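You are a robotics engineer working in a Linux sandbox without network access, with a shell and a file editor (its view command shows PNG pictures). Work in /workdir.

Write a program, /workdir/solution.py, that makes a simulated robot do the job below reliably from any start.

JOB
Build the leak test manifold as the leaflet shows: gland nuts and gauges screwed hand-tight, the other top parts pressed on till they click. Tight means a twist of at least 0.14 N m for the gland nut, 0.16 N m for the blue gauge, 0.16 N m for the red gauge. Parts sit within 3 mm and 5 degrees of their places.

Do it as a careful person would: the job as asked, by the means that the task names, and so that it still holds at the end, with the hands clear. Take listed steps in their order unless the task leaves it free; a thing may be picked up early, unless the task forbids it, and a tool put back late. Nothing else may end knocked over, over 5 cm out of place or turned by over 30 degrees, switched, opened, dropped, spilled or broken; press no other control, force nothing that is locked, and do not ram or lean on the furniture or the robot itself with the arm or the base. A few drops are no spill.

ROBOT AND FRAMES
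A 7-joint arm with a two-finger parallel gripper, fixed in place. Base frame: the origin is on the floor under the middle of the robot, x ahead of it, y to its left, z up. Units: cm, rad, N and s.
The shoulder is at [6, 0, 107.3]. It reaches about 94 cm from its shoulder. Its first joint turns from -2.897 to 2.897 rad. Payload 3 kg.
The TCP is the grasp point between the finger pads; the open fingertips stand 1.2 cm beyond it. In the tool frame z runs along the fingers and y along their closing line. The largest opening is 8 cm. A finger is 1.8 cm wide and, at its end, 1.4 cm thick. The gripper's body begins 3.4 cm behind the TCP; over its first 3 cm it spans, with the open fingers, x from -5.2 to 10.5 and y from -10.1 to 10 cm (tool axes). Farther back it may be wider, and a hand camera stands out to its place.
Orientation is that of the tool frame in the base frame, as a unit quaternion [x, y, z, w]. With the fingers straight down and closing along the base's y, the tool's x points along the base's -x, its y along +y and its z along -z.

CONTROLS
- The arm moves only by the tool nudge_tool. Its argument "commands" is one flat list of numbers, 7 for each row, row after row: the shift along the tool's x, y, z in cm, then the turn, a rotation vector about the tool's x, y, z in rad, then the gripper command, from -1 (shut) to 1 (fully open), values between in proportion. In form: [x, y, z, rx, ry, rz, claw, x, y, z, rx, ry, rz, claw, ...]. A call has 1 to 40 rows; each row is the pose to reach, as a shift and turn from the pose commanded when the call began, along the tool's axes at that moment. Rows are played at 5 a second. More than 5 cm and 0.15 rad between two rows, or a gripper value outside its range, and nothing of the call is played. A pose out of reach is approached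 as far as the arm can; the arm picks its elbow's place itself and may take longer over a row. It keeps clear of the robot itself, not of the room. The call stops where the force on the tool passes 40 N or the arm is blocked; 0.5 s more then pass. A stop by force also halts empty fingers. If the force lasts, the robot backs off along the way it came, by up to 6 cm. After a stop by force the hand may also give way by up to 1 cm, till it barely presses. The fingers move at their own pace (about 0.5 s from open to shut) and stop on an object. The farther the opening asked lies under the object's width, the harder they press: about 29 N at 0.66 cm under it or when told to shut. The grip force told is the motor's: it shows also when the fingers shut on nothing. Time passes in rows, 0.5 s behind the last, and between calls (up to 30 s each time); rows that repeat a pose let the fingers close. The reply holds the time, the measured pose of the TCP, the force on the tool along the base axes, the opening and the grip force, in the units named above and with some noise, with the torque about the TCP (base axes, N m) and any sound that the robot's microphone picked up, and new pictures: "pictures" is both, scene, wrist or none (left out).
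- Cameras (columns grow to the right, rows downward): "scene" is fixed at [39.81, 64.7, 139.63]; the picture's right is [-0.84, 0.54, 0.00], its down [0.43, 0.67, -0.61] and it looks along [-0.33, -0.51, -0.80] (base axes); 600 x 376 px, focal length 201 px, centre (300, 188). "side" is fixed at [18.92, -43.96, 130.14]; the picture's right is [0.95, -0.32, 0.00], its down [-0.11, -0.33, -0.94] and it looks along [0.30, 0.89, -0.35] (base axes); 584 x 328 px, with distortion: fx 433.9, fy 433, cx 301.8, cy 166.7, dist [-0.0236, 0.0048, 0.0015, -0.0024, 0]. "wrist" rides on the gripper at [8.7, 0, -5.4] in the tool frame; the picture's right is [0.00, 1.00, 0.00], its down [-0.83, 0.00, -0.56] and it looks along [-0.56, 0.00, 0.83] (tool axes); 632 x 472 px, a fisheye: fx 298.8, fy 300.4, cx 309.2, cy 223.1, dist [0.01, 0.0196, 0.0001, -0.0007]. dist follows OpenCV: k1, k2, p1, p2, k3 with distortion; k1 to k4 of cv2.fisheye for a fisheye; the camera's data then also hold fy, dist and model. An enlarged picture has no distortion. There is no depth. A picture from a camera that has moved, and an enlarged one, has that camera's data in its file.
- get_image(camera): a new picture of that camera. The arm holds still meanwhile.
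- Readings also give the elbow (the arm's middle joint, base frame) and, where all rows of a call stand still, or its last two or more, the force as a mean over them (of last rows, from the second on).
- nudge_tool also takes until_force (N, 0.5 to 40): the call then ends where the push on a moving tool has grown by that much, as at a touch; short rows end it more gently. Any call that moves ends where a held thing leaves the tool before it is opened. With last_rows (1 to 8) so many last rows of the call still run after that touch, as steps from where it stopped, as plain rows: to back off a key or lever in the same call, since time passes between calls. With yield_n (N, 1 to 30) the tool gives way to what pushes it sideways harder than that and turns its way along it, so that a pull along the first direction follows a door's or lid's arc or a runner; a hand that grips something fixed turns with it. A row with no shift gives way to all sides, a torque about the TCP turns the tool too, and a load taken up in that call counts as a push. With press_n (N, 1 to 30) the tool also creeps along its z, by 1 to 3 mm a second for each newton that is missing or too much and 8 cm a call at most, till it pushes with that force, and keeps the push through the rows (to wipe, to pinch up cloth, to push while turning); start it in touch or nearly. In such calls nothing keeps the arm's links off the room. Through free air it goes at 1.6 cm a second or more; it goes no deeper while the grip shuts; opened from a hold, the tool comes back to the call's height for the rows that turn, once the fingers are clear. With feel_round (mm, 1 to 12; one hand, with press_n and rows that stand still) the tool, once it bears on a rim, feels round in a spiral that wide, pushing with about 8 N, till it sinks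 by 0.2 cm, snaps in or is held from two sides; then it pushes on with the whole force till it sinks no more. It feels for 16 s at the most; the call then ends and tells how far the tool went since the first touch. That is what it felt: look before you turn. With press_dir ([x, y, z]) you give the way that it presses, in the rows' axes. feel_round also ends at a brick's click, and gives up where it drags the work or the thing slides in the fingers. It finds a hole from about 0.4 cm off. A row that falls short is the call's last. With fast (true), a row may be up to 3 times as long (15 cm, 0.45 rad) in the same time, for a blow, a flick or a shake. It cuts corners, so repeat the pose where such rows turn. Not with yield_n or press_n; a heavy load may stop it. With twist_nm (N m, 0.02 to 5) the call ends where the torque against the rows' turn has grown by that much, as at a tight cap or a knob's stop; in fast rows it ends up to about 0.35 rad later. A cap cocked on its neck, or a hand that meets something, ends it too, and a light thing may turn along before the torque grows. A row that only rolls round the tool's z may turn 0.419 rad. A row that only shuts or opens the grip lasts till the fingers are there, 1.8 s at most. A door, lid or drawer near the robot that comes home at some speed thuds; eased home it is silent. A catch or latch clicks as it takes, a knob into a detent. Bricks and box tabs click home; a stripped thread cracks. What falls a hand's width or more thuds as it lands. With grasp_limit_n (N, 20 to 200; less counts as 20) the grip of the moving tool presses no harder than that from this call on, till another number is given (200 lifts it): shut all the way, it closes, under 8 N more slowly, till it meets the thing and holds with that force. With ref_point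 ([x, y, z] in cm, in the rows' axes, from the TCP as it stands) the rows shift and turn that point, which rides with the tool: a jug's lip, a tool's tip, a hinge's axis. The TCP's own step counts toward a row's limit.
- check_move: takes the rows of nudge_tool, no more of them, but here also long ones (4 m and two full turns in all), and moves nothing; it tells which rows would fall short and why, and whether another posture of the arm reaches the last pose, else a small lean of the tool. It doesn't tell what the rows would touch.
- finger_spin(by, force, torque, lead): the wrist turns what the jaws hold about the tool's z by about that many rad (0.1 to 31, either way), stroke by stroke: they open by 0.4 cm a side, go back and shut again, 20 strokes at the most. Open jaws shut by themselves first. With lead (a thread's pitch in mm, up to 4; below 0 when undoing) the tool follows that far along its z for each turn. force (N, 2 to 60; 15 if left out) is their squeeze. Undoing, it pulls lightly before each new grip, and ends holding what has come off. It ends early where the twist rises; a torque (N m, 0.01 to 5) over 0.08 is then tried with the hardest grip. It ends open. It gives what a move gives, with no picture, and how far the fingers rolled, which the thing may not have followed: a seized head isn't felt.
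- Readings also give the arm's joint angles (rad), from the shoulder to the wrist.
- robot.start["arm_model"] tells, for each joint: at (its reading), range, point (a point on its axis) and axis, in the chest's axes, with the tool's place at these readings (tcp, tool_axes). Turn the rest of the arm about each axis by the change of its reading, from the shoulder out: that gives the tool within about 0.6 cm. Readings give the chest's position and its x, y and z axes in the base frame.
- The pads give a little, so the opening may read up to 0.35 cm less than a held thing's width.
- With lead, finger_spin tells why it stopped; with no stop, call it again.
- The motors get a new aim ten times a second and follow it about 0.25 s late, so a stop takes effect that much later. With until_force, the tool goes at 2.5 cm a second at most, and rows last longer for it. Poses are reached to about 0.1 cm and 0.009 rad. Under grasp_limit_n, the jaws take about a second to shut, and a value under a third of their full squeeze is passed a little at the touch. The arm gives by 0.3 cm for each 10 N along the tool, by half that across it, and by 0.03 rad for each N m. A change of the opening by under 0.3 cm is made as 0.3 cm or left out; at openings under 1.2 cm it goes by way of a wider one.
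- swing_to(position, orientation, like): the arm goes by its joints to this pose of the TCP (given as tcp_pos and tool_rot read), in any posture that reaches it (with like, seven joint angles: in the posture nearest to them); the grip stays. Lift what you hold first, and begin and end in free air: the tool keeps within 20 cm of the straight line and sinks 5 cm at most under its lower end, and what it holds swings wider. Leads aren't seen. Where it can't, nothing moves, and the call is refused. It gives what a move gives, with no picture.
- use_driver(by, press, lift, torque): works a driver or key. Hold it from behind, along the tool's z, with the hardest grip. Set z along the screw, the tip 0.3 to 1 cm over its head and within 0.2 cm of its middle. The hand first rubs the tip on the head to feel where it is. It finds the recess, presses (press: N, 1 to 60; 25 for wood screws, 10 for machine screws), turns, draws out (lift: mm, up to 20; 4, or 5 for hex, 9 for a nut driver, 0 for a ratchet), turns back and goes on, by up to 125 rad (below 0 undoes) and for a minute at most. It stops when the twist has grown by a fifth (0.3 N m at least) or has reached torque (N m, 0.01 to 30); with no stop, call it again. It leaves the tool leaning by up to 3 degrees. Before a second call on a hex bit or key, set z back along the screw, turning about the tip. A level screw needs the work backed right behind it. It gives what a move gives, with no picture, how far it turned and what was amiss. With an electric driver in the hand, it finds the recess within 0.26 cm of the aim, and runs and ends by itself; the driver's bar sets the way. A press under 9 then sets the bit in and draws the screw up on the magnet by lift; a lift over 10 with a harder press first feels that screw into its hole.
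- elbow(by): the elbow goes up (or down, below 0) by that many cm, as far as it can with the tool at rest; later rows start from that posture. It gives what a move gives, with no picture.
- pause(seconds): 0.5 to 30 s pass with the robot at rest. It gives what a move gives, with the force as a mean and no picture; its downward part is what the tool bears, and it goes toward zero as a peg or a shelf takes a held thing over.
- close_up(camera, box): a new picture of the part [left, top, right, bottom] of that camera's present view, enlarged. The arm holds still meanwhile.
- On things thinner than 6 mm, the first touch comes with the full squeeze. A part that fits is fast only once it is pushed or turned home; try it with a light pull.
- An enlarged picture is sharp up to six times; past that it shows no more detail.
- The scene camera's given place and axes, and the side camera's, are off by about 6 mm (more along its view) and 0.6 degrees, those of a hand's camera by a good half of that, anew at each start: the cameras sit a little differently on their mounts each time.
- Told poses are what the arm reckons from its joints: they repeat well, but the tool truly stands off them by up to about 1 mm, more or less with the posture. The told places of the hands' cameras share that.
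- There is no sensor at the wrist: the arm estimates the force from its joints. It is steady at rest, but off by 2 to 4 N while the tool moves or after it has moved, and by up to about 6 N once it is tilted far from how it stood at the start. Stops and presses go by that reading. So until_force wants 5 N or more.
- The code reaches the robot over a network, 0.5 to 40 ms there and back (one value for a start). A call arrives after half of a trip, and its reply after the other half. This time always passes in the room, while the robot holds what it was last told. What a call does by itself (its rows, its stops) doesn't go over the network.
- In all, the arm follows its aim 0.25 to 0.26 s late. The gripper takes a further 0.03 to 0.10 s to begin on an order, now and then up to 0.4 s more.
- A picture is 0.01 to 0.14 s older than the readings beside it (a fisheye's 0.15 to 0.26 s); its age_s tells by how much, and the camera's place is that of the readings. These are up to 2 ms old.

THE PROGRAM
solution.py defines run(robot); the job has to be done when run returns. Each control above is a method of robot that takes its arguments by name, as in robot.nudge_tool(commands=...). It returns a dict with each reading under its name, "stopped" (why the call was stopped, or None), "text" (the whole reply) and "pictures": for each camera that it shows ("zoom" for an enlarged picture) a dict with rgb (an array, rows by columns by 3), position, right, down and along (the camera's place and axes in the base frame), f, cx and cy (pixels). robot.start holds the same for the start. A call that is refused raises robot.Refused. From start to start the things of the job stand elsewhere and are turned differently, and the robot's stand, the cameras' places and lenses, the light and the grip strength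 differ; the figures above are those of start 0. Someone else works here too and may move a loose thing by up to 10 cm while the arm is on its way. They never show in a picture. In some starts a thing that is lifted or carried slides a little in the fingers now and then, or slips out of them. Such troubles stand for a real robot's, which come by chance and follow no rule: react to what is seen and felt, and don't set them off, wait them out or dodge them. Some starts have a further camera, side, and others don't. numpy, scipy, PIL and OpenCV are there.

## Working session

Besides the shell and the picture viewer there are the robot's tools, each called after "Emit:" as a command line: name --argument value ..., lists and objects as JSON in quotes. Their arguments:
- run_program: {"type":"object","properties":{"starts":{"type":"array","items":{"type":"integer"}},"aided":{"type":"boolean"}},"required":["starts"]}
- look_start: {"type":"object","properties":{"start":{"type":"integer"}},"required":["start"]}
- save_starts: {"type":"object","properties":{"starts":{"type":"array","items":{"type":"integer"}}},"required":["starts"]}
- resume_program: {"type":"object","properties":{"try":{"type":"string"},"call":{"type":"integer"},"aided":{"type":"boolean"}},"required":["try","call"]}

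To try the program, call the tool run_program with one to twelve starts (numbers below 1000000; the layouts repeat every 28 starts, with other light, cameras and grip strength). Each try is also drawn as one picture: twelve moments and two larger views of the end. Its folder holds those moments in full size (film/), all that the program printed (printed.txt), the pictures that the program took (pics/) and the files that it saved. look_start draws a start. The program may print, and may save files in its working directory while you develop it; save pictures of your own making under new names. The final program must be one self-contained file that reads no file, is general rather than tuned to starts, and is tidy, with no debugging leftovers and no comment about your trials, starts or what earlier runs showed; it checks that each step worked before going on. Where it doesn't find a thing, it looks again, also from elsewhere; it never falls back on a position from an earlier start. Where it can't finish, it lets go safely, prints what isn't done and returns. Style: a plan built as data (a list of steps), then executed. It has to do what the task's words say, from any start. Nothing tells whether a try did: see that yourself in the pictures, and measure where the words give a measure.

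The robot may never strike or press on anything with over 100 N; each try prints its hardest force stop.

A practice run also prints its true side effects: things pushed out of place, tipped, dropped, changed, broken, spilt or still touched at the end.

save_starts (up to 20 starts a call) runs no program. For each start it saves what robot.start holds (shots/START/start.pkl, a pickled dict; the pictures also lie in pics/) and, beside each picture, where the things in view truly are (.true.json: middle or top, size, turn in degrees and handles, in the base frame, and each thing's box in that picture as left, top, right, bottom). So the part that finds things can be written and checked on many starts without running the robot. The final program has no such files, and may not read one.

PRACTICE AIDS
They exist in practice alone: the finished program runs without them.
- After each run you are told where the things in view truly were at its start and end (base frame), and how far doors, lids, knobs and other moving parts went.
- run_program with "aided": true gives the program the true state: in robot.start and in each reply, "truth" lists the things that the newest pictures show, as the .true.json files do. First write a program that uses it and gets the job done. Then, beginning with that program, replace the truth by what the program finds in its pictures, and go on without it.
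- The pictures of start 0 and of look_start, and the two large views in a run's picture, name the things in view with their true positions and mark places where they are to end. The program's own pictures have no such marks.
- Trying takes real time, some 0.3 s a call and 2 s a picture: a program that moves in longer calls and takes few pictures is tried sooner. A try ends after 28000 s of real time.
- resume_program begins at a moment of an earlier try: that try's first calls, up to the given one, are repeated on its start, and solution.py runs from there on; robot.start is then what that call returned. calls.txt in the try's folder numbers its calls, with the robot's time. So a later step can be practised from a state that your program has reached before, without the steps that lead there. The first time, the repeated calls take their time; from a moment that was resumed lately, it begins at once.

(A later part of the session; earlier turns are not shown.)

```bash
cd /workdir; cat dev/p8_plan.py
```

```text
PAD = 0.25
PLAY = 1.2
# The turns about a part's axis at which the hand may take it: when it stands, and when it lies.
SPINS = np.array([turn(UP * k * np.pi / 15) for k in range(30)])
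ROLLS = np.array([turn(UP * np.radians(half + angle)) for half in (0, 180)
                  for angle in (-60, -45, -33, -23, -16, -10, -5, 0, 5, 10, 16, 23, 33, 45, 60)])
Grip = namedtuple("Grip", "met held width opening pitch cost")
Transfer = namedtuple("Transfer", "grip position axes goals cost")


@lru_cache
def grips(kind):
    """The ways to take a kind of part across its axis; pitch 0 is from the top.

    Each has the part in the tool frame, as the fingers meet it and as they hold it.
    """
    found = []
    for pitch in np.radians(np.arange(-180, 180, 5)):
        axes = hand_down(0.0, pitch)
        for low, high, radius in kind.waists:
            line = UP * (np.linspace(low, high, 40)[:, None] - kind.height / 2)
            for height in np.arange(high + 0.35, low - 0.4, -0.1 if high - low < 1.3 else -0.25):
                for aside in (0.0, 0.2, 0.4, 0.55, 0.7) if abs(np.sin(pitch)) > 0.3 else (0.0,):
                    tcp = np.array([aside * np.sign(pitch), 0.0, height - kind.height / 2]) - PAD * axes[:, 2]
                    depths = 0.9 - np.abs((line - tcp) @ axes - PAD * UP).max(1)
                    length = np.mean(depths > 0) * (high - low)
                    held = Part(kind, np.zeros(3), np.eye(3)).in_tool(tcp, axes)
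                    if length > 0.55 and depths.max() > 0.28 and (
                            radius > kind.radius - 0.1 or gap_to(held.solids, fingers(2 * radius + 0.3)).min() > 0.1):
                        off_middle = abs(height - 0.65 * kind.height)
                        cost = max(1.3 - length, 0) + max(0.7 - depths.max(), 0) + 0.1 * off_middle + 0.5 * abs(pitch)
                        found.append(Grip(held, held, 2 * radius, 2 * radius + PLAY, pitch, cost))
    return found


@lru_cache
def shifting_grips(kind):
    """The same and rougher ways, which serve to shift a part: off its middle, askew and end to end."""
    found = list(grips(kind))
    for grip in grips(kind):
        if abs(grip.pitch) < 0.01:
            found += [grip._replace(met=held, held=held, cost=grip.cost + 1.0)
                      for held in (grip.held.moved([aside, 0.0, 0.0]) for aside in (-0.3, 0.3))]
        elif abs(abs(grip.pitch) - np.pi / 2) < 0.3 and abs(grip.held.centre[0]) < 0.4:
            found += [grip._replace(met=grip.held.carried(np.zeros(3), turn(skew * UP)), cost=grip.cost + 2 * abs(skew),
                                    opening=min(grip.opening + 3.5 * abs(skew), 8.0))
                      for skew in (-0.52, -0.26, 0.26, 0.52)]
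        elif 0.9 < grip.pitch < 1.1 and kind is SPINDLE:
            found += [grip._replace(met=grip.held.carried(PAD * (UP - tip[:, 2]), tip), cost=grip.cost + 0.5)
                      for tip in (turn([0.0, -0.08, 0.0]), turn([0.0, -0.16, 0.0]))]
    for depth, aside, way, skew in product((0.25, 0.4, 0.55, 0.7), (-0.4, 0.0, 0.4), (-1, 1), (-0.26, -0.13, 0, 0.13, 0.26)):
        held = Part(kind, [aside, 0.0, depth], turn([way * np.pi / 2, 0.0, 0.0]) @ turn(np.pi / 2 * UP))
        found.append(Grip(held.moved(0.0, skew * UP), held, kind.height, kind.height + PLAY + 2 * abs(skew), np.pi / 2,
                          1.8 + depth + abs(aside) + 3 * abs(skew)))
    return found


@lru_cache
def righting_grips(kind):
    """The same and ways that leave a squat part a little aslant, from where it falls on its foot."""
    slant = 0.45 * np.arctan2(kind.profile[kind.profile[:, 1] == 0, 0].max(), kind.height / 2)
    return shifting_grips(kind) + [
        grip._replace(held=grip.held.moved(0.0, [0.0, np.sign(grip.pitch) * slant, 0.0]), cost=grip.cost + 1.0)
        for grip in grips(kind) if slant > 0.25 and 0.55 < abs(grip.pitch) < 1.35]


def with_drops(goals):
    """These goals, and less good ones over them from which the part falls the last bit."""
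    return [Part(goal.kind, goal.centre + drop * UP, goal.axes, goal.quality - fine)
            for goal in goals for drop, fine in ((0.0, 0.0), (0.35, 2.0), (0.7, 3.0), (1.1, 4.0))]


class Planner:
    """Chooses poses and ways that the arm can take without touching anything."""

    def __init__(self, arm, bench):
        self.arm, self.bench, self.shunned = arm, bench, []

    def effort(self, positions, axes):
        """The arm's strain at these poses; those like one that it has failed to get to cost more."""
        return self.arm.strain(positions, axes) + sum(
            4.0 * (np.linalg.norm(positions - position, axis=1) < 8.0) * (turn_size(axes, turned) < 0.3)
            for position, turned in self.shunned)

    def tool_poses(self, holds, parts):
        """For each hold, the poses of the tool that put its part at these places, with any spin about its axis."""
        frames = np.concatenate([self.bench.manifold.axes @ SPINS if part.tilt < 0.1
                                 else axes_along(part.axes[:, 2]) @ ROLLS for part in parts])
        centres = np.repeat([part.centre for part in parts], len(SPINS), axis=0)
        axes = frames @ np.array([held.axes.T for held in holds])[:, None]
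        return centres - dot(axes, np.array([held.centre for held in holds])[:, None, None]), axes

    def stance(self, positions, axes, opening):
        """The cost of the hand's lean; infinite where it leans too far or comes down on the ground."""
        up, lean = axes[..., 2, :], np.arccos(np.clip(-axes[..., 2, 2], -1, 1))
        tips = TIP * up[..., 2] - 0.9 * np.abs(up[..., 0]) - (opening / 2 + 1.4) * np.abs(up[..., 1]) - 0.1
        body = (np.stack([up[..., 0], -np.abs(up[..., 1]), up[..., 2]], -1) @ HAND_CORNERS.T).min(-1) - 0.3
        ground = np.where(self.bench.mat.inside(positions) > -1.5, MAT, BENCH)
        return np.where((lean < 1.15) & (positions[..., 2] + np.minimum(tips, body) > ground), 0.6 * lean ** 2, np.inf)

    def room(self, positions, axes, solids):
        """How far the hand's body and the arm keep from these solids and the ground."""
        pose, z = self.arm.posture(positions, axes), axes[:, :, 2]
        solids = solids + self.bench.ground
        links = [(positions - back * z, radius) for back, radius in ((14, 5.0), (20, 6.0), (27, 7.0))]
        links += [(pose["wrist"] + share * (pose["elbow"] - pose["wrist"]), 7.0) for share in (0, 0.2, 0.4, 0.7, 1)]
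        gaps = gap_to(solids, np.array([centres for centres, _ in links]), 10.0).T - [radius for _, radius in links]
        return np.minimum(gaps.min(1), gap_to(solids, placed(HAND_BODY, positions, axes), 2.0).min(1))

    def clear_poses(self, positions, axes, openings, solids, costs):
        """Yields cost and index of the poses that are in reach and can be come down to, roughly the best first."""
        fit = np.flatnonzero(np.isfinite(costs))
        costs = costs[fit] + self.effort(positions[fit], axes[fit])
        order = np.argsort(costs)[:np.isfinite(costs).sum()]
        for first in range(0, len(order), 48):
            some, cost = fit[order[first:first + 48]], costs[order[first:first + 48]]
            wide, shut = (placed(fingers(np.broadcast_to(openings, len(axes))[some] - less), positions[some], axes[some])
                          for less in (0.0, PLAY))
            gaps = gap_to(solids, np.stack([shut, wide, wide + 1.2 * UP]), 1.5).min((0, 2))
            some, cost = some[gaps > 0.08], (cost + 1.5 * (1 - gaps / 1.5) ** 4)[gaps > 0.08]
            if len(some):
                gaps = self.room(positions[some], axes[some], solids)
                cost = cost + (2.0 - gaps) ** 2 / 2 + 10 * np.maximum(0.35 - gaps, 0)
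                yield from sorted(zip(cost[gaps > 0.15], some[gaps > 0.15]))

    def placing(self, held, goals, opening, solids, like, slack=0.0):
        """Cost and pose of the tool that best puts the held part at one of the goals, turned much like these axes."""
        positions, axes = (values[0] for values in self.tool_poses([held], goals))
        costs = self.stance(positions + slack * UP, axes, opening) + 0.15 * turn_size(axes, like)
        costs -= np.repeat([goal.quality for goal in goals], len(SPINS))
        for cost, k in self.clear_poses(positions + slack * UP, axes, opening, solids, costs):
            return cost, positions[k], axes[k]
        return None

    def transfer(self, part, goals, options, but=None, tries=6):
        """The best of these grips that can take the part where it is and leave it at one of the goals."""
        solids, openings = self.bench.things(but or part), np.array([[grip.opening] for grip in options])
        positions, axes = self.tool_poses([grip.met for grip in options], [part])
        costs = self.stance(positions, axes, openings) + 3 * np.abs(axes[..., 2, 1])
        if part.kind is NUT:
            closing = axes[..., 1] @ part.axes
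            costs += 1.5 * np.abs(wrap(np.arctan2(closing[..., 1], closing[..., 0]), np.pi / 3))
        later = self.stance(*self.tool_poses([grip.held for grip in options], goals[:4]), openings)
        later = (later - np.repeat([goal.quality for goal in goals[:4]], len(SPINS))).min(1)
        costs += (later + [grip.cost for grip in options])[:, None]
        moves, tried = [], set()
        for cost, index in self.clear_poses(positions.reshape(-1, 3), axes.reshape(-1, 3, 3),
                                            np.repeat(openings, len(SPINS)), solids, costs.ravel()):
            k, spin = divmod(index, len(SPINS))
            if k not in tried:
                tried.add(k)
                place = self.placing(options[k].held, goals, options[k].width + PLAY, solids, axes[k, spin])
                if place:
                    moves.append(Transfer(options[k], positions[k, spin], axes[k, spin], goals,
                                          cost - later[k] + place[0]))
            if len(moves) == tries or len(tried) > 6 * tries:
                break
        return min(moves, key=lambda move: move.cost, default=None)

    def fitting(self, part, goal):
        """A transfer straight to the goal, with the part held from the top."""
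        return self.transfer(part, [goal], [grip for grip in grips(part.kind) if abs(grip.pitch) < 0.01])

    def regrasping(self, part):
        """A transfer that stands the part up at a free spot, or else leaves it where that is easier to do."""
        kind, spots = part.kind, self.free_spots(part)
        if not spots:
            return None
        standing = self.standing(kind, spots)
        move = self.transfer(part, standing, righting_grips(kind))
        if move and move.cost < 5.0:
            return move
        if part.tilt > 1.0:
            turning = [grip for grip in righting_grips(kind) if 0.55 < abs(grip.pitch) < 1.35]
            onward = [(self.transfer(goal, standing, turning, part, 1), goal) for goal in self.resting(kind, spots)]
            lying = [Part(kind, goal.centre, goal.axes, -then.cost) for then, goal in onward
                     if then and (move is None or then.cost < move.cost - 2.0)]
            move = lying and self.transfer(part, with_drops(lying), shifting_grips(kind)) or move
        if move is None and part.tilt > 0.3 and np.linalg.norm(spots[0][0] - part.centre) > 6.0:
            move = self.transfer(part, with_drops(self.resting(kind, spots, part.tilt)), shifting_grips(kind))
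        return move

    def hemmed_in(self, part, goal, fitted):
        """Whether a part will be much harder to take once these others are fitted."""
        costs = []
        for more in (fitted, []):
            bench = copy(self.bench)
            bench.fitted = self.bench.fitted + more
            bench.loose = [other for other in bench.loose if all(other.kind is not gone.kind for gone in fitted)
                           or other is part]
            planner = Planner(self.arm, bench)
            move = planner.fitting(part, goal) or planner.regrasping(part)
            costs.append(move.cost if move else 20.0)
            if costs[0] < 5.0:
                return False
        return costs[0] > costs[1] + 0.5

    def free_spots(self, part, count=6):
        """Roomy places on the mat, well within the bench's edge, where a part can be taken from above; with costs."""
        bench = self.bench
        grid = ground_grid(bench.mat.centre, 34.0, 1.0, MAT + 0.7).reshape(-1, 3)
        grid = grid[bench.mat.inside(grid) > part.kind.size + 1.0]
        room = gap_to(bench.things(but=part), grid, 9.0) - part.kind.radius
        walls, edge = gap_to([bench.block, bench.leaflet], grid + 3 * UP, 12.0), bench.top.inside(grid)
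        strain = np.min([self.arm.strain(grid + 2 * UP, hand_down(yaw)) for yaw in (0, 2, 4)], 0)
        costs = np.maximum(5.0 - room, 0) ** 2 / 4 + (12.0 - walls) / 10 + np.maximum(14.0 - edge, 0) ** 2 / 30 + 3 * strain
        costs += 0.01 * np.linalg.norm(grid - part.centre, axis=1) + np.where((room < 1.5) | (edge < 4.5), np.inf, 0.0)
        spots = []
        while len(spots) < count and np.isfinite(costs.min()):
            spots.append((grid[costs.argmin()] - 0.7 * UP, costs.min()))
            costs[np.linalg.norm(grid - spots[-1][0], axis=1) < 6.0] = np.inf
        return spots

    @staticmethod
    def standing(kind, spots):
        """Goals with a part upright at these spots; their quality ranks them."""
        return with_drops([Part(kind, spot + UP * kind.height / 2, np.eye(3), -cost) for spot, cost in spots])

    @staticmethod
    def resting(kind, spots, tilt=np.pi / 2):
        """Goals with a part lying at about this tilt at the best of these spots."""
        tilt = kind.tilts[np.abs(kind.tilts - tilt).argmin()]
        return [Part(kind, spot + UP * kind.rest_height(tilt), turn(yaw * UP) @ turn([0.0, tilt, 0.0]), -cost)
                for spot, cost in spots[:3] for yaw in np.arange(8) * np.pi / 4]

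    def behind(self, part, way):
        """The best few poses from which the shut fingers can push a part this way."""
        skin, yaw = part.skin(), np.arctan2(way[1], way[0])
        leans = [np.zeros(3)] + [lean * heading(k * np.pi / 6) for lean in (0.15, 0.3, 0.4, 0.55, 0.7, 0.85, 1.0)
                                 for k in range(12)]
        axes = np.array(3 * [turn(lean) @ hand_down(yaw + k * np.pi / 6) for lean in leans for k in range(12)])
        low, high = max(skin[:, 2].min(), MAT), skin[:, 2].max()
        levels = np.repeat(np.linspace(low + 0.2, low + 0.7 * (high - low), 3), len(axes) // 3)
        tips = placed(fingers(0.0), np.zeros((len(axes), 3)), axes)
        lifts = levels - tips[..., 2].min(1)
        backs = (tips @ way).max(1, where=tips[..., 2] + lifts[:, None] < high + 0.5, initial=0.0)
        starts = part.centre - way * (backs + ((part.centre - skin) @ way).max() + 0.4)[:, None]
        starts[:, 2] = lifts
        costs = self.stance(starts, axes, 0.0) + 2 * (levels - low)
        return [(starts[k], axes[k]) for _, k in islice(self.clear_poses(starts, axes, 0.0, self.bench.things(), costs), 20)]

    def shoving(self, part):
        """Where the shut fingers start, how they are turned and how they go to push a part to a better place."""
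        bench, firm, skin = self.bench, self.bench.firm(), part.skin()
        spots = np.array([spot for spot, _ in self.free_spots(part)] or [bench.at(0, -12)])

        def badness(shift):
            place = part.centre + shift
            return (0.3 * np.linalg.norm(spots - place, axis=1).min() - gap_to(bench.things(part), place, 6.0)
                    + max(np.linalg.norm(place - self.arm.shoulder) - 80.0, 0.0) + 0.1 * np.linalg.norm(shift))

        starts = lru_cache(lambda k: self.behind(part, heading(k * np.pi / 12)))
        pushes = [(k, length * heading(k * np.pi / 12)) for length in (3.0, 5.0, 8.0) for k in range(24)]
        for k, shift in sorted(pushes, key=lambda push: badness(push[1])):
            steps = np.linspace(0.1, 1.0, 10)[:, None] * shift
            snag = min(gap_to(firm, skin).min(), 0.0) - gap_to(firm, skin + steps[:, None]).min()
            for start, axes in starts(k) if snag < 0.15 and bench.top.inside(part.centre + shift) > 5.0 else []:
                way = start + steps, np.tile(axes, (len(steps), 1, 1))
                if (gap_to(firm, placed(fingers(0.0), *way)).min() > 0.1 and self.room(*way, firm).min() > 0.15
                        and np.isfinite(self.arm.strain(*way)).all()):
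                    return start, axes, shift
        return None

    def route(self, start, goal, load):
        """The poses to go through from start to goal: up, across and down, as low as is clear for the load's points."""
        solids = self.bench.things()
        if np.hypot(*(goal[0] - start[0])[:2]) > 3.0:
            solids.append(self.bench.box(0, 0, (200, 200), PLATE))
        lowest = min(start[0][2], goal[0][2])
        for height in lowest + np.r_[np.arange(0.0, 12.0, 0.75), 13.0, 15.0, 18.0, 22.0, 28.0]:
            first, last = ((np.r_[p[:2], max(p[2], height)], r) for p, r in (start, goal))
            positions, axes = (np.array(values) for values in zip(*self.arm.path(first, last, 1.0)))
            pose = self.arm.posture(positions, axes)
            if (pose["stretch"].min() > 0.3 and pose["span"].min() > 20
                    and pose["bend"].max() < 2.4 and pose["forward"].min() > -0.3
                    and gap_to(solids + self.bench.ground, placed(load, positions, axes), 1.5).min() > 1.2
                    and self.room(positions, axes, solids).min() > 1.2):
                return [first, last, goal]
        return None

    def hubs(self):
        """Easy poses high over the mat, to pass through where there is no direct way."""
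        places = [self.bench.at(u, -12, height) for height in (BENCH + 18, BENCH + 28) for u in (0, -15, 15)]
        return [(place, hand_down(np.arctan2(*(place - self.arm.shoulder)[1::-1]) + 0.8)) for place in places]

    def vantage(self, points, distances, slant, yaws=np.arange(24) * np.pi / 12, but=None, shun=()):
        """The best pose for the hand's camera to see these points, from about this far off the vertical."""
        arm, middle, solids = self.arm, points.mean(0), self.bench.things()
        ways = [(0.0, 0.0)] + [(tilt, k * np.pi / 4) for tilt in (0.15, 0.3, 0.45, 0.6) for k in range(8)]
        eyes = np.array([middle + far * (np.cos(tilt) * UP + np.sin(tilt) * heading(side))
                         for far in distances for tilt, side in ways])
        costs = np.array([abs(far - distances[0]) / 8 + 4 * abs(tilt - slant) for far in distances for tilt, _ in ways])
        if but is not None:
            targets = but.skin()[::4]
            rays = targets + np.linspace(0, 0.6, 25)[:, None, None, None] * (eyes[:, None] - targets)
            costs += 12 * (gap_to(self.bench.things(but), rays, 0.5).min(0) < 0.3).mean(1)
        for eye in shun:
            costs += 3 * (angle_between(eyes - middle, eye - middle) < 0.4)
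        turns = np.array([hand_down(yaw, lean) for yaw in yaws for lean in (-0.2, 0.0, 0.2, 0.4, 0.6)])
        positions = (eyes[:, None] - turns @ arm.camera_at).reshape(-1, 3)
        axes = np.tile(turns, (len(eyes), 1, 1))
        seen = ((points - eyes[:, None])[:, None] @ (turns @ arm.camera_axes)).reshape(len(axes), -1, 3)
        across, down = (np.arctan2(seen[..., k], seen[..., 2]) for k in (0, 1))
        outside = np.max([np.abs(across) - 0.85, down - 0.17, -0.62 - down, 0 * down], (0, 2))
        costs = np.repeat(costs, len(turns)) + 15 * outside + 0.3 * np.abs(across.mean(1))
        costs += self.effort(positions, axes) + 0.3 * turn_size(axes, arm.axes) + 0.5 * np.abs(axes[:, 2, 0])
        order = np.argsort(costs)[:np.isfinite(costs).sum()]
        for first in range(0, len(order), 100):
            some = order[first:first + 100]
            tips = gap_to(solids + self.bench.ground, placed(fingers(8.0)[::3], positions[some], axes[some])).min(1)
            clear = some[np.minimum(tips, self.room(positions[some], axes[some], solids)) > 1.9]
            if len(clear):
                return positions[clear[0]], axes[clear[0]]
        return None
```

```bash
cd /workdir; cat dev/p90_hand.py dev/p91_eye.py
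```

```text
TOUCH = 7.0


class Setback(Exception):
    """Something has gone another way than planned."""


class Failure(Exception):
    """The job can't be finished."""


class Hand:
    """Moves the arm about the bench and handles the loose parts."""

    def __init__(self, arm, bench):
        self.arm, self.bench, self.planner = arm, bench, Planner(arm, bench)
        self.held, self.width, self.misses, self.aim = None, 0.0, 0, (arm.position, arm.axes)

    def check(self, stopped=None):
        """Makes sure that a move has ended as planned, and that what was held still is, in the same way."""
        width = self.arm.state["width"]
        if self.held is not None and width < 0.3:
            kind, self.held = self.held.kind, None
            self.bench.lost[kind] = self.arm.position
            raise Setback(f"the {kind.name} has slipped out")
        if self.held is not None and abs(width - self.width) > 0.6:
            self.width = width
            raise Setback(f"the {self.held.kind.name} has shifted in the fingers")
        if stopped:
            self.planner.shunned.append(self.aim)
            raise Setback(stopped)

    def travel(self, position, axes):
        """Goes up, across and down to a pose, if need be by way of a place over the mat."""
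        arm, planner, self.aim = self.arm, self.planner, (position, axes)
        load = fingers(arm.opening) if self.held is None else np.vstack([fingers(self.width), self.held.skin()])
        here = arm.position, arm.axes
        legs = planner.route(here, self.aim, load)
        for hub in [] if legs else planner.hubs():
            first, second = planner.route(here, hub, load), planner.route(hub, self.aim, load)
            if first and second:
                legs = first + second
                break
        self.check(not legs and "no free way for the arm")
        for p, r in legs:
            if np.linalg.norm(p - arm.position) > 0.3 or turn_size(r, arm.axes) > 0.02:
                self.check(arm.move(p, r))
        if arm.state["elbow"][2] < arm.posture(position, axes)["elbow"][2] - 4.0:
            self.check(arm.lift_elbow())

    def come_over(self, position, axes, height, gap):
        """Travels to this height over a pose and comes down to a gap over it, or to a touch just short of that."""
        arm = self.arm
        self.travel(position + height * UP, axes)
        if arm.move(position + gap * UP, axes, 0.5, until_force=TOUCH + 3):
            gap, wanted = arm.position[2] + 0.05 - position[2], gap
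            self.check(gap > wanted + 0.3 and "something is in the way")
        arm.settle(position + gap * UP, axes)
        self.check()

    def lower(self, position, axes, step=0.15):
        """Comes down gently to a pose; tells whether it touched something first."""
        touched = self.arm.move(position, axes, step, until_force=TOUCH)
        self.check()
        return bool(touched)

    def rise(self, height):
        """Goes straight up, as far as the arm reaches, and gently at first; what is stuck fast is let go."""
        arm, goal = self.arm, self.arm.position + height * UP
        if arm.opening < 0.3:
            arm.move(arm.position + min(height, 1.0) * UP, step=0.3, until_force=2 * TOUCH)
            if arm.state["stopped"] and arm.state["width"] > 0.3:
                self.let_go()
                raise Setback("the fingers have hold of something that is stuck")
            self.check()
        arm.move(goal, step=2.0)
        self.check()

    def let_go(self):
        self.held = None
        self.arm.set_jaws(min(self.arm.state["width"] + PLAY, 8.0))

    def take_back(self, part):
        """Shuts the fingers where the part that they last held may still be; tells whether they have it."""
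        arm = self.arm
        if abs(arm.set_jaws(0.0) - self.width) > 0.35:
            self.let_go()
            return False
        self.held = Part(part.kind, [0.0, 0.0, arm.position[2] - part.centre[2]], arm.axes.T @ part.axes)
        return True

    def pick(self, part, move):
        arm, grip = self.arm, move.grip
        self.misses += 1
        arm.opening = grip.opening
        self.come_over(move.position, move.axes, part.kind.size + 2.0, 0.0)
        self.width = arm.set_jaws(0.0)
        if abs(self.width - grip.width + 0.15) > 0.4:
            arm.set_jaws(grip.opening)
            raise Setback(f"the fingers have missed the {part.kind.name}")
        self.bench.forget(part)
        self.held, self.misses = grip.held.moved((move.position - arm.position) @ arm.axes * [1, 0, 1]), 0
        self.rise(2.0)

    def pose_for(self, goals):
        pose = self.planner.placing(self.held, goals, self.width + PLAY, self.bench.things(), self.arm.axes, 0.3)
        if pose is None:
            raise Setback(f"no way to put the {self.held.kind.name} down")
        return pose[1:]

    def set_down(self, goals):
        position, axes = self.pose_for(goals)
        self.travel(position + 2.5 * UP, axes)
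        if not self.lower(position + 0.6 * UP, axes, 0.5):
            self.lower(position - 0.35 * UP, axes)
        part = self.held.carried(self.arm.position, self.arm.axes)
        self.bench.loose.append(Part(part.kind, part.centre, part.axes, 0.5))
        self.let_go()
        self.rise(part.kind.size + 2.0)

    def put_aside(self, choice):
        """Sets what is held down at a free spot, other than the best few that choice passes over."""
        part = self.held.carried(self.arm.position, self.arm.axes)
        spots = self.planner.free_spots(part)
        if not spots:
            raise Setback("no free spot on the mat")
        spots = spots[choice % len(spots):]
        self.set_down(self.planner.standing(part.kind, spots) + self.planner.resting(part.kind, spots))

    def shove(self, part, start, axes, shift):
        """Pushes a part to a roomier place with the shut fingers."""
        arm = self.arm
        arm.opening, self.misses = 0.0, 0
        self.come_over(start, axes, part.kind.size + 2.0, 0.0)
        arm.move(start + shift, axes, 0.3, until_force=TOUCH + 5)
        self.bench.forget(part)
        self.bench.loose.append(part.moved(arm.position - start))
        arm.move(arm.position - 0.3 * unit(shift))
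        self.rise(part.kind.size + 2.0)

    def shift(self, part):
        """Brings a part to where it is easier to take, by a push if no grip will do; tells whether there was a way."""
        move = self.planner.regrasping(part)
        push = (not move or self.misses > 2) and self.planner.shoving(part)
        if push:
            self.shove(part, *push)
        elif move:
            self.pick(part, move)
            self.set_down(move.goals)
        return bool(push or move)


STATIONS = (0.0, 22.0, -22.0)
# Where to search, as (u, v, half the width, slant): the mat from above, then closely and aslant, then round it.
SEARCHES = ([(u, v, 13.0, 0.0) for u in STATIONS for v in (-13, 5)]
            + [(u, v, 8.0, 0.3) for v in (-18, -7, 8) for u in (-26, -13, 0, 13, 26)]
            + [(u, v, 13.0, 0.3) for u in (42, -42) for v in (-13, 5)])


class Eye:
    """Takes the hand's camera to where it sees things."""

    def __init__(self, hand):
        self.hand, self.arm, self.bench = hand, hand.arm, hand.bench
        self.used = []

    def face(self, points, distances, slant, **options):
        """Takes the camera to where it sees these points; tells whether it has got there."""
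        pose = self.hand.planner.vantage(points, distances, slant, **options)
        if pose is not None:
            with suppress(Setback):
                self.hand.travel(*pose)
                return True
        return False

    def zoom(self, points, distances, slant, **options):
        """An enlarged picture of these points, if there is a place to take it from."""
        return self.arm.zoom(points) if self.face(points, distances, slant, **options) else None

    def overview(self, u):
        self.face(self.bench.area(u, -5, 14, 20), (40, 37, 44), 0.0)
        return self.arm.look()

    def find_manifold(self):
        """Goes over the manifold and gives a picture of it; where it isn't there, looks about from farther round."""
        arm, views = self.arm, [View(picture) for picture in self.arm.robot.start["pictures"].values()]
        position, axes = np.r_[arm.position[:2], BENCH + 36], arm.axes
        for sweep in (0.5, -0.5, 0.0):
            _, place, yaw = spot_manifold(views, arm.shoulder, 95, 1.0)
            yaw += np.pi * (heading(yaw + np.pi / 2) @ (arm.shoulder - place) > 0)
            self.bench.assume(Frame([*place[:2], PLATE], yaw))
            view = self.overview(0.0)
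            fit, frame = max((match_manifold(view, self.bench.manifold.moved([0, 0, flip]), 4.0) for flip in (0, np.pi)),
                             key=lambda match: match[0])
            if fit > 0.25:
                self.bench.assume(Frame([*frame.place[:2], PLATE], frame.yaw))
                return view
            arm.move(arm.shoulder + turn(sweep * UP) @ (position - arm.shoulder), turn(sweep * UP) @ axes)
            views = [other for other in views if other.picture.get("model") == "fisheye"] + [view, arm.look()]
        raise Failure("no manifold is to be seen")

    def get_bearings(self):
        """Finds the manifold and the fixed things, calibrates the hand's camera and looks over the parts."""
        arm, bench, overviews, tiles = self.arm, self.bench, [], []
        for u in STATIONS:
            overviews.append(self.overview(u) if overviews else self.find_manifold())
            tiles += [arm.zoom(bench.area(u, v, 14, 12)) for v in (-13, 5)]
        yaws = bench.manifold.yaw + np.linspace(-0.5, 0.5, 5)
        details = [self.zoom(bench.manifold.at(rectangle(14, 6)), (24, 28), 0.2, yaws=yaws + k * np.pi / 2)
                   for k in range(4)]
        arm.mount, frame = calibrate([view for view in details if view] + overviews[:1], bench.manifold)
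        for view in overviews + tiles:
            view.set_mount(arm.mount)
        bench.furnish(frame, overviews)
        for view in tiles:
            bench.update(view)

    def scan(self, centre, half=13.0, slant=0.0):
        area = centre + rectangle(half, half) @ self.bench.manifold.axes.T
        view = self.zoom(area, (10 + 2 * half) * np.array([1.0, 0.9, 1.2, 1.5]), slant)
        if view:
            self.bench.update(view)

    def inspect(self, guess):
        """Looks closely at a part, from ever new places, till two looks agree; gives the part if it is there."""
        for _ in range(3):
            view = self.zoom(guess.centre + rectangle(4.5, 4.5), (17, 21, 26, 33, 41), 0.4, but=guess, shun=self.used)
            found = [part for part in (self.bench.update(view) if view else [])
                     if part.kind is guess.kind and part.quality > 0.2]
            self.bench.forget(guess)
            if not found:
                return None
            self.used.append(view.origin)
            before, guess = guess, min(found, key=lambda part: np.linalg.norm(part.centre - guess.centre))
            if np.linalg.norm(guess.centre - before.centre) < 2.5 and guess.axes[:, 2] @ before.axes[:, 2] > 0.85:
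                break
        return guess

    def search(self):
        """Looks about, one look a turn: first at the parts that may have been mistaken, then everywhere."""
        bench = self.bench
        for part in sorted(bench.loose, key=lambda part: part.quality):
            if part in bench.loose and (bench.lacking(part.kind) < 0 or part.quality < 0.35):
                yield self.inspect(part)
        for u, v, half, slant in SEARCHES:
            yield self.scan(bench.at(u, v), half, slant)

    def find(self, kind):
        """A loose part of this kind, as a close look has just shown it."""
        blanks = []
        for _ in chain([None], self.search()):
            while True:
                guesses = [part for part in self.bench.loose if part.kind is kind
                           and sum(np.linalg.norm(part.centre - blank) < 3.0 for blank in blanks) < 3]
                if not guesses:
                    break
                guess = max(guesses, key=lambda part: min(part.quality, 0.35) - 0.02 * part.tilt)
                part = self.inspect(guess)
                if part:
                    return part
                blanks.append(guess.centre)
                self.scan(np.r_[guess.centre[:2], MAT])
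        raise Failure(f"no {kind.name} is to be seen")

    def seek_lost(self):
        """Looks for the parts that have got away: round where they fell, then all over the manifold."""
        bench = self.bench
        for kind, place in bench.lost.items():
            looks = [(np.r_[place[:2], MAT], half) for half in (13.0, 7.0)]
            for centre, half in looks + [(bench.at(u, 0, PLATE), 6.5) for u in (0, -9, 9)]:
                if bench.lacking(kind) > 0:
                    self.scan(centre, half, 0.15)
                    for guess in [part for part in bench.loose if bench.on_plate(part) or part.quality < 0.35]:
                        if guess.kind is kind:
                            self.inspect(guess)

    def filling(self, port):
        """How filled a bore looks: warmer in colour than the plate, or with the edge of a small hole in it."""
        frame = self.bench.manifold
        view = self.zoom(frame.at(port) + rectangle(3.5, 3.5), (17, 20, 24, 30), 0.0)
        if view is None:
            raise Setback("no place to look into the bore from")
        inner, plate = frame.at([*port[:2], -0.6]), frame.at([*port[:2], 0.0])
        within, round_it = (view.project(np.vstack([circle(centre, radius)[:, 0] for radius in radii]))
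                            for centre, radii in ((inner, (0.42, 0.47, 0.52)), (plate, (1.4, 1.7, 2.0, 2.3))))
        glare = sample(view.rgb, round_it).max(-1)
        warmth = tones(view.shade - 12) @ np.float32([1, -1, 0])
        excess = np.median(sample(warmth, within)) - np.median(sample(warmth, round_it[glare <= max(244, glare.min())]))
        hole = max(edge_support(view, circle(centre, 0.31), 0.035 / view.pixel(inner))
                   for centre in ground_grid(inner, 0.12, 0.04, inner[2]).reshape(-1, 3))
        return excess + 0.12 * hole
```

```bash
cd /workdir; cat dev/p92_job.py
```

```text
# Heights are those of the part's foot over the plate: where it meets the port's mouth, where the fingers
# let it go, and where it ends.
Step = namedtuple("Step", "kind port mouth entry home fixing")
PLAN = (
    [Step(SEAT, port, 0.75, 0.35, -1.8, "drop") for port in VALVES]
    + [Step(SPINDLE, port, 0.75, -0.6, -0.6, "stand") for port in VALVES]
    + [Step(NUT, port, 2.8, 0.5, 0.0, "screw") for port in VALVES]
    + [Step(STRAINER, STRAINER_PORT, 0.5, -0.4, -1.8, "drop"),
       Step(VENT, VENT_PORT, 0.0, -0.8, -0.9, "click"),
       Step(RING, STRAINER_PORT, 0.5, 0.1, 0.0, "click")]
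    + [Step(kind, port, 0.0, -0.5, -0.9, "screw") for kind, port in zip(GAUGES, GAUGE_PORTS)]
    + [Step(kind, port, 1.5, 0.1, 0.0, "click") for kind, port in zip(COUPLERS, NIPPLES)]
    + [Step(kind, port, 2.8, 1.5, 1.4, "click") for kind, port in zip(HANDWHEELS, VALVES)])
ATTEMPTS = 10
# The threads: pitch (mm), least length (rad), the twist to ask for and the least that will do (N m).
PITCH, THREAD, TWIST, TIGHT = 1.5, 15.0, 0.25, 0.19
# How filled a bore looks at least with this part in it.
FILLED = {SEAT: 0.075, STRAINER: 0.3}


class Job:
    """Carries out the steps of a plan."""

    def __init__(self, robot, plan):
        self.arm, self.bench = Arm(robot), Bench(plan)
        self.hand = Hand(self.arm, self.bench)
        self.eye, self.planner = Eye(self.hand), self.hand.planner
        self.setbacks = (Setback, robot.Refused)

    def make_room(self):
        """Moves parts away from the manifold that would be hard to get at when their turn has come."""
        bench = self.bench
        for kind, last in {step.kind: k for k, step in enumerate(bench.steps) if k}.items():
            goal = bench.goal(bench.steps[last], bench.steps[last].entry)
            fitted = [bench.goal(step, step.home) for step in bench.steps[:last]]
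            for guess in [part for part in bench.loose if part.kind is kind and part.quality > 0.3]:
                if bench.block.gap(guess.centre) < 9.0 and self.planner.hemmed_in(guess, goal, fitted):
                    part = self.eye.inspect(guess)
                    if part:
                        self.hand.shift(part)

    def free(self, part):
        """Shifts a part, or else one of those that hem it in."""
        if self.hand.shift(part):
            return
        gaps = {other: gap_to(other.solids, part.skin(), 20.0).min() for other in self.bench.loose if other is not part}
        for guess in sorted(gaps, key=gaps.get)[:4]:
            other = gaps[guess] < 7.0 and self.eye.inspect(guess)
            if other and self.hand.shift(other):
                return
        raise Setback(f"no way to get at the {part.kind.name}")

    def take(self, step):
        """Takes a step's part from the top. One that can't be taken so is shifted first, as is any on the manifold."""
        bench, hand = self.bench, self.hand
        for _ in range(8):
            strays = [part for part in bench.loose if bench.on_plate(part)]
            part = self.eye.inspect(strays[0]) if strays else self.eye.find(step.kind)
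            if part is None:
                continue
            direct = not strays and not bench.on_plate(part) and hand.misses <= 2
            move = direct and self.planner.fitting(part, bench.goal(step, step.entry))
            if move:
                return hand.pick(part, move)
            self.free(part)
        raise Setback(f"no way to take the {step.kind.name}")

    def insert(self, step):
        """Brings the held part into its port, by feel where it meets the rim, and lets it go there."""
        arm, hand = self.arm, self.hand
        above, drops = step.mouth - step.entry, step.fixing == "drop"
        position, axes = hand.pose_for([self.bench.goal(step, step.entry)])
        hand.come_over(position, axes, above + 1.5, above + 0.4)
        arm.clicked = False
        beyond, slack = (0.0, 0.14) if drops else (0.6, np.clip(above / 2, 0.3, 0.6))
        for push in (8, 8, 12, 16, 0):
            touched = arm.clicked or hand.lower(np.r_[arm.position[:2], position[2] - beyond], axes)
            if not touched and not drops:
                raise Setback(f"the {step.kind.name} meets nothing in its port")
            off = arm.position - position
            if np.hypot(*off[:2]) > 0.65 or off[2] > above + 0.25:
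                break
            if arm.clicked or off[2] < slack:
                return hand.let_go()
            if push:
                arm.stay(3, press_n=push, feel_round=3.5)
                hand.check()
        raise Setback(f"the {step.kind.name} doesn't go in")

    def over_top(self, step, height):
        """The hand's pose, straight down and turned as it is, with the fingertips this far over a part's top."""
        position = self.bench.goal(step, step.entry).centre + UP * (step.kind.height / 2 + TIP + height)
        return position, hand_down(np.arctan2(*-self.arm.axes[1::-1, 0]))

    def is_in(self, step):
        """Whether a part that needs no fastening is seen in its bore, or its stem is felt to stand there."""
        if step.fixing == "drop":
            return self.eye.filling(step.port) > FILLED[step.kind]
        goal = self.bench.goal(step, step.entry)
        move = self.planner.fitting(goal, goal)
        if move is None:
            return False
        self.arm.opening = move.grip.opening
        self.hand.come_over(move.position, move.axes, 1.0, 0.0)
        width = self.arm.set_jaws(0.0)
        self.arm.set_jaws(move.grip.opening)
        return abs(width - move.grip.width + 0.1) < 0.25

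    def drop(self, step):
        """Whether the part has dropped from between the fingers into its bore."""
        self.hand.rise(0.45)
        return not self.hand.take_back(self.bench.goal(step, step.mouth)) and self.is_in(step)

    def stand(self, step):
        return self.is_in(step)

    def screw(self, step):
        """Screws the part down; tells whether it has run its thread's length and is tight. If not, takes it off."""
        self.arm.settle(*self.over_top(step, -0.8))
        turned, stopped = self.arm.spin(2 * THREAD, PITCH, TWIST)
        slipped = re.search(r"([\d.]+) N m", stopped or "")
        if stopped and turned > THREAD and (float(slipped[1]) > TIGHT if slipped else "torque" in stopped):
            return True
        self.arm.spin(-turned - 3.0, PITCH, 2 * TWIST)
        self.hand.take_back(self.bench.goal(step, step.entry))
        return False

    def click(self, step):
        """Presses on the part's top with the shut fingers; tells whether it has clicked."""
        arm, (position, axes) = self.arm, self.over_top(step, 0.6)
        if not arm.clicked:
            self.hand.rise(position[2] - arm.position[2])
            arm.set_jaws(0.0)
            arm.settle(position, axes)
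            self.hand.lower(position - 1.2 * UP, axes)
        for push in (18, 26, 30, 30):
            if not arm.clicked:
                arm.stay(8, press_n=push)
        return arm.clicked

    def attempt(self, step):
        """Does a step, unless a part that had got away has fallen into its port."""
        bench = self.bench
        lost = step.kind in bench.lost and bench.lacking(step.kind) > 0
        if not (lost and step.fixing in ("drop", "stand") and self.is_in(step)):
            self.take(step)
            self.insert(step)
            bench.lost[step.kind] = self.arm.position
            if not getattr(self, step.fixing)(step):
                raise Setback(f"the {step.kind.name} isn't in place")
        bench.fit(step)
        if bench.lacking(step.kind) <= 0 or not lost:
            del bench.lost[step.kind]

    def recover(self, count):
        """Gets back to empty fingers in free air, and to knowing where the parts are."""
        self.hand.rise(4.0)
        if self.hand.held is not None:
            self.hand.put_aside(count)
        self.eye.seek_lost()

    def persist(self, action):
        """Tries an action till it goes through."""
        for count in range(ATTEMPTS):
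            try:
                if count:
                    self.recover(count - 1)
                return action()
            except self.setbacks as setback:
                print(f"Setback: {setback}")
        raise Failure("there were too many setbacks")

    def carry_out(self, step):
        self.eye.used.clear()
        if step.kind in (SPINDLE, VENT) and not any(part.kind is step.kind for part in self.bench.fitted):
            with suppress(Failure):
                self.persist(self.make_room)
        self.persist(lambda: self.attempt(step))
        with suppress(*self.setbacks):
            self.hand.rise(step.kind.size + 2.0)

    def finish(self):
        """Lets go of what is held, on the mat or else on what is below, and takes the hand clear."""
        arm, hand = self.arm, self.hand
        with suppress(*self.setbacks):
            if hand.held is not None:
                hand.put_aside(0)
        with suppress(*self.setbacks):
            if hand.held is not None:
                arm.move(np.r_[arm.position[:2], MAT], step=0.5, until_force=TOUCH)
                hand.let_go()
            hand.rise(10.0)


def run(robot):
    job = Job(robot, PLAN)
    try:
        job.persist(job.eye.get_bearings)
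        for step in PLAN:
            job.carry_out(step)
    except Failure as failure:
        print(f"Not done, as {failure}: " + ", ".join(step.kind.name for step in job.bench.steps))
    else:
        print("The manifold is built.")
    job.finish()
```

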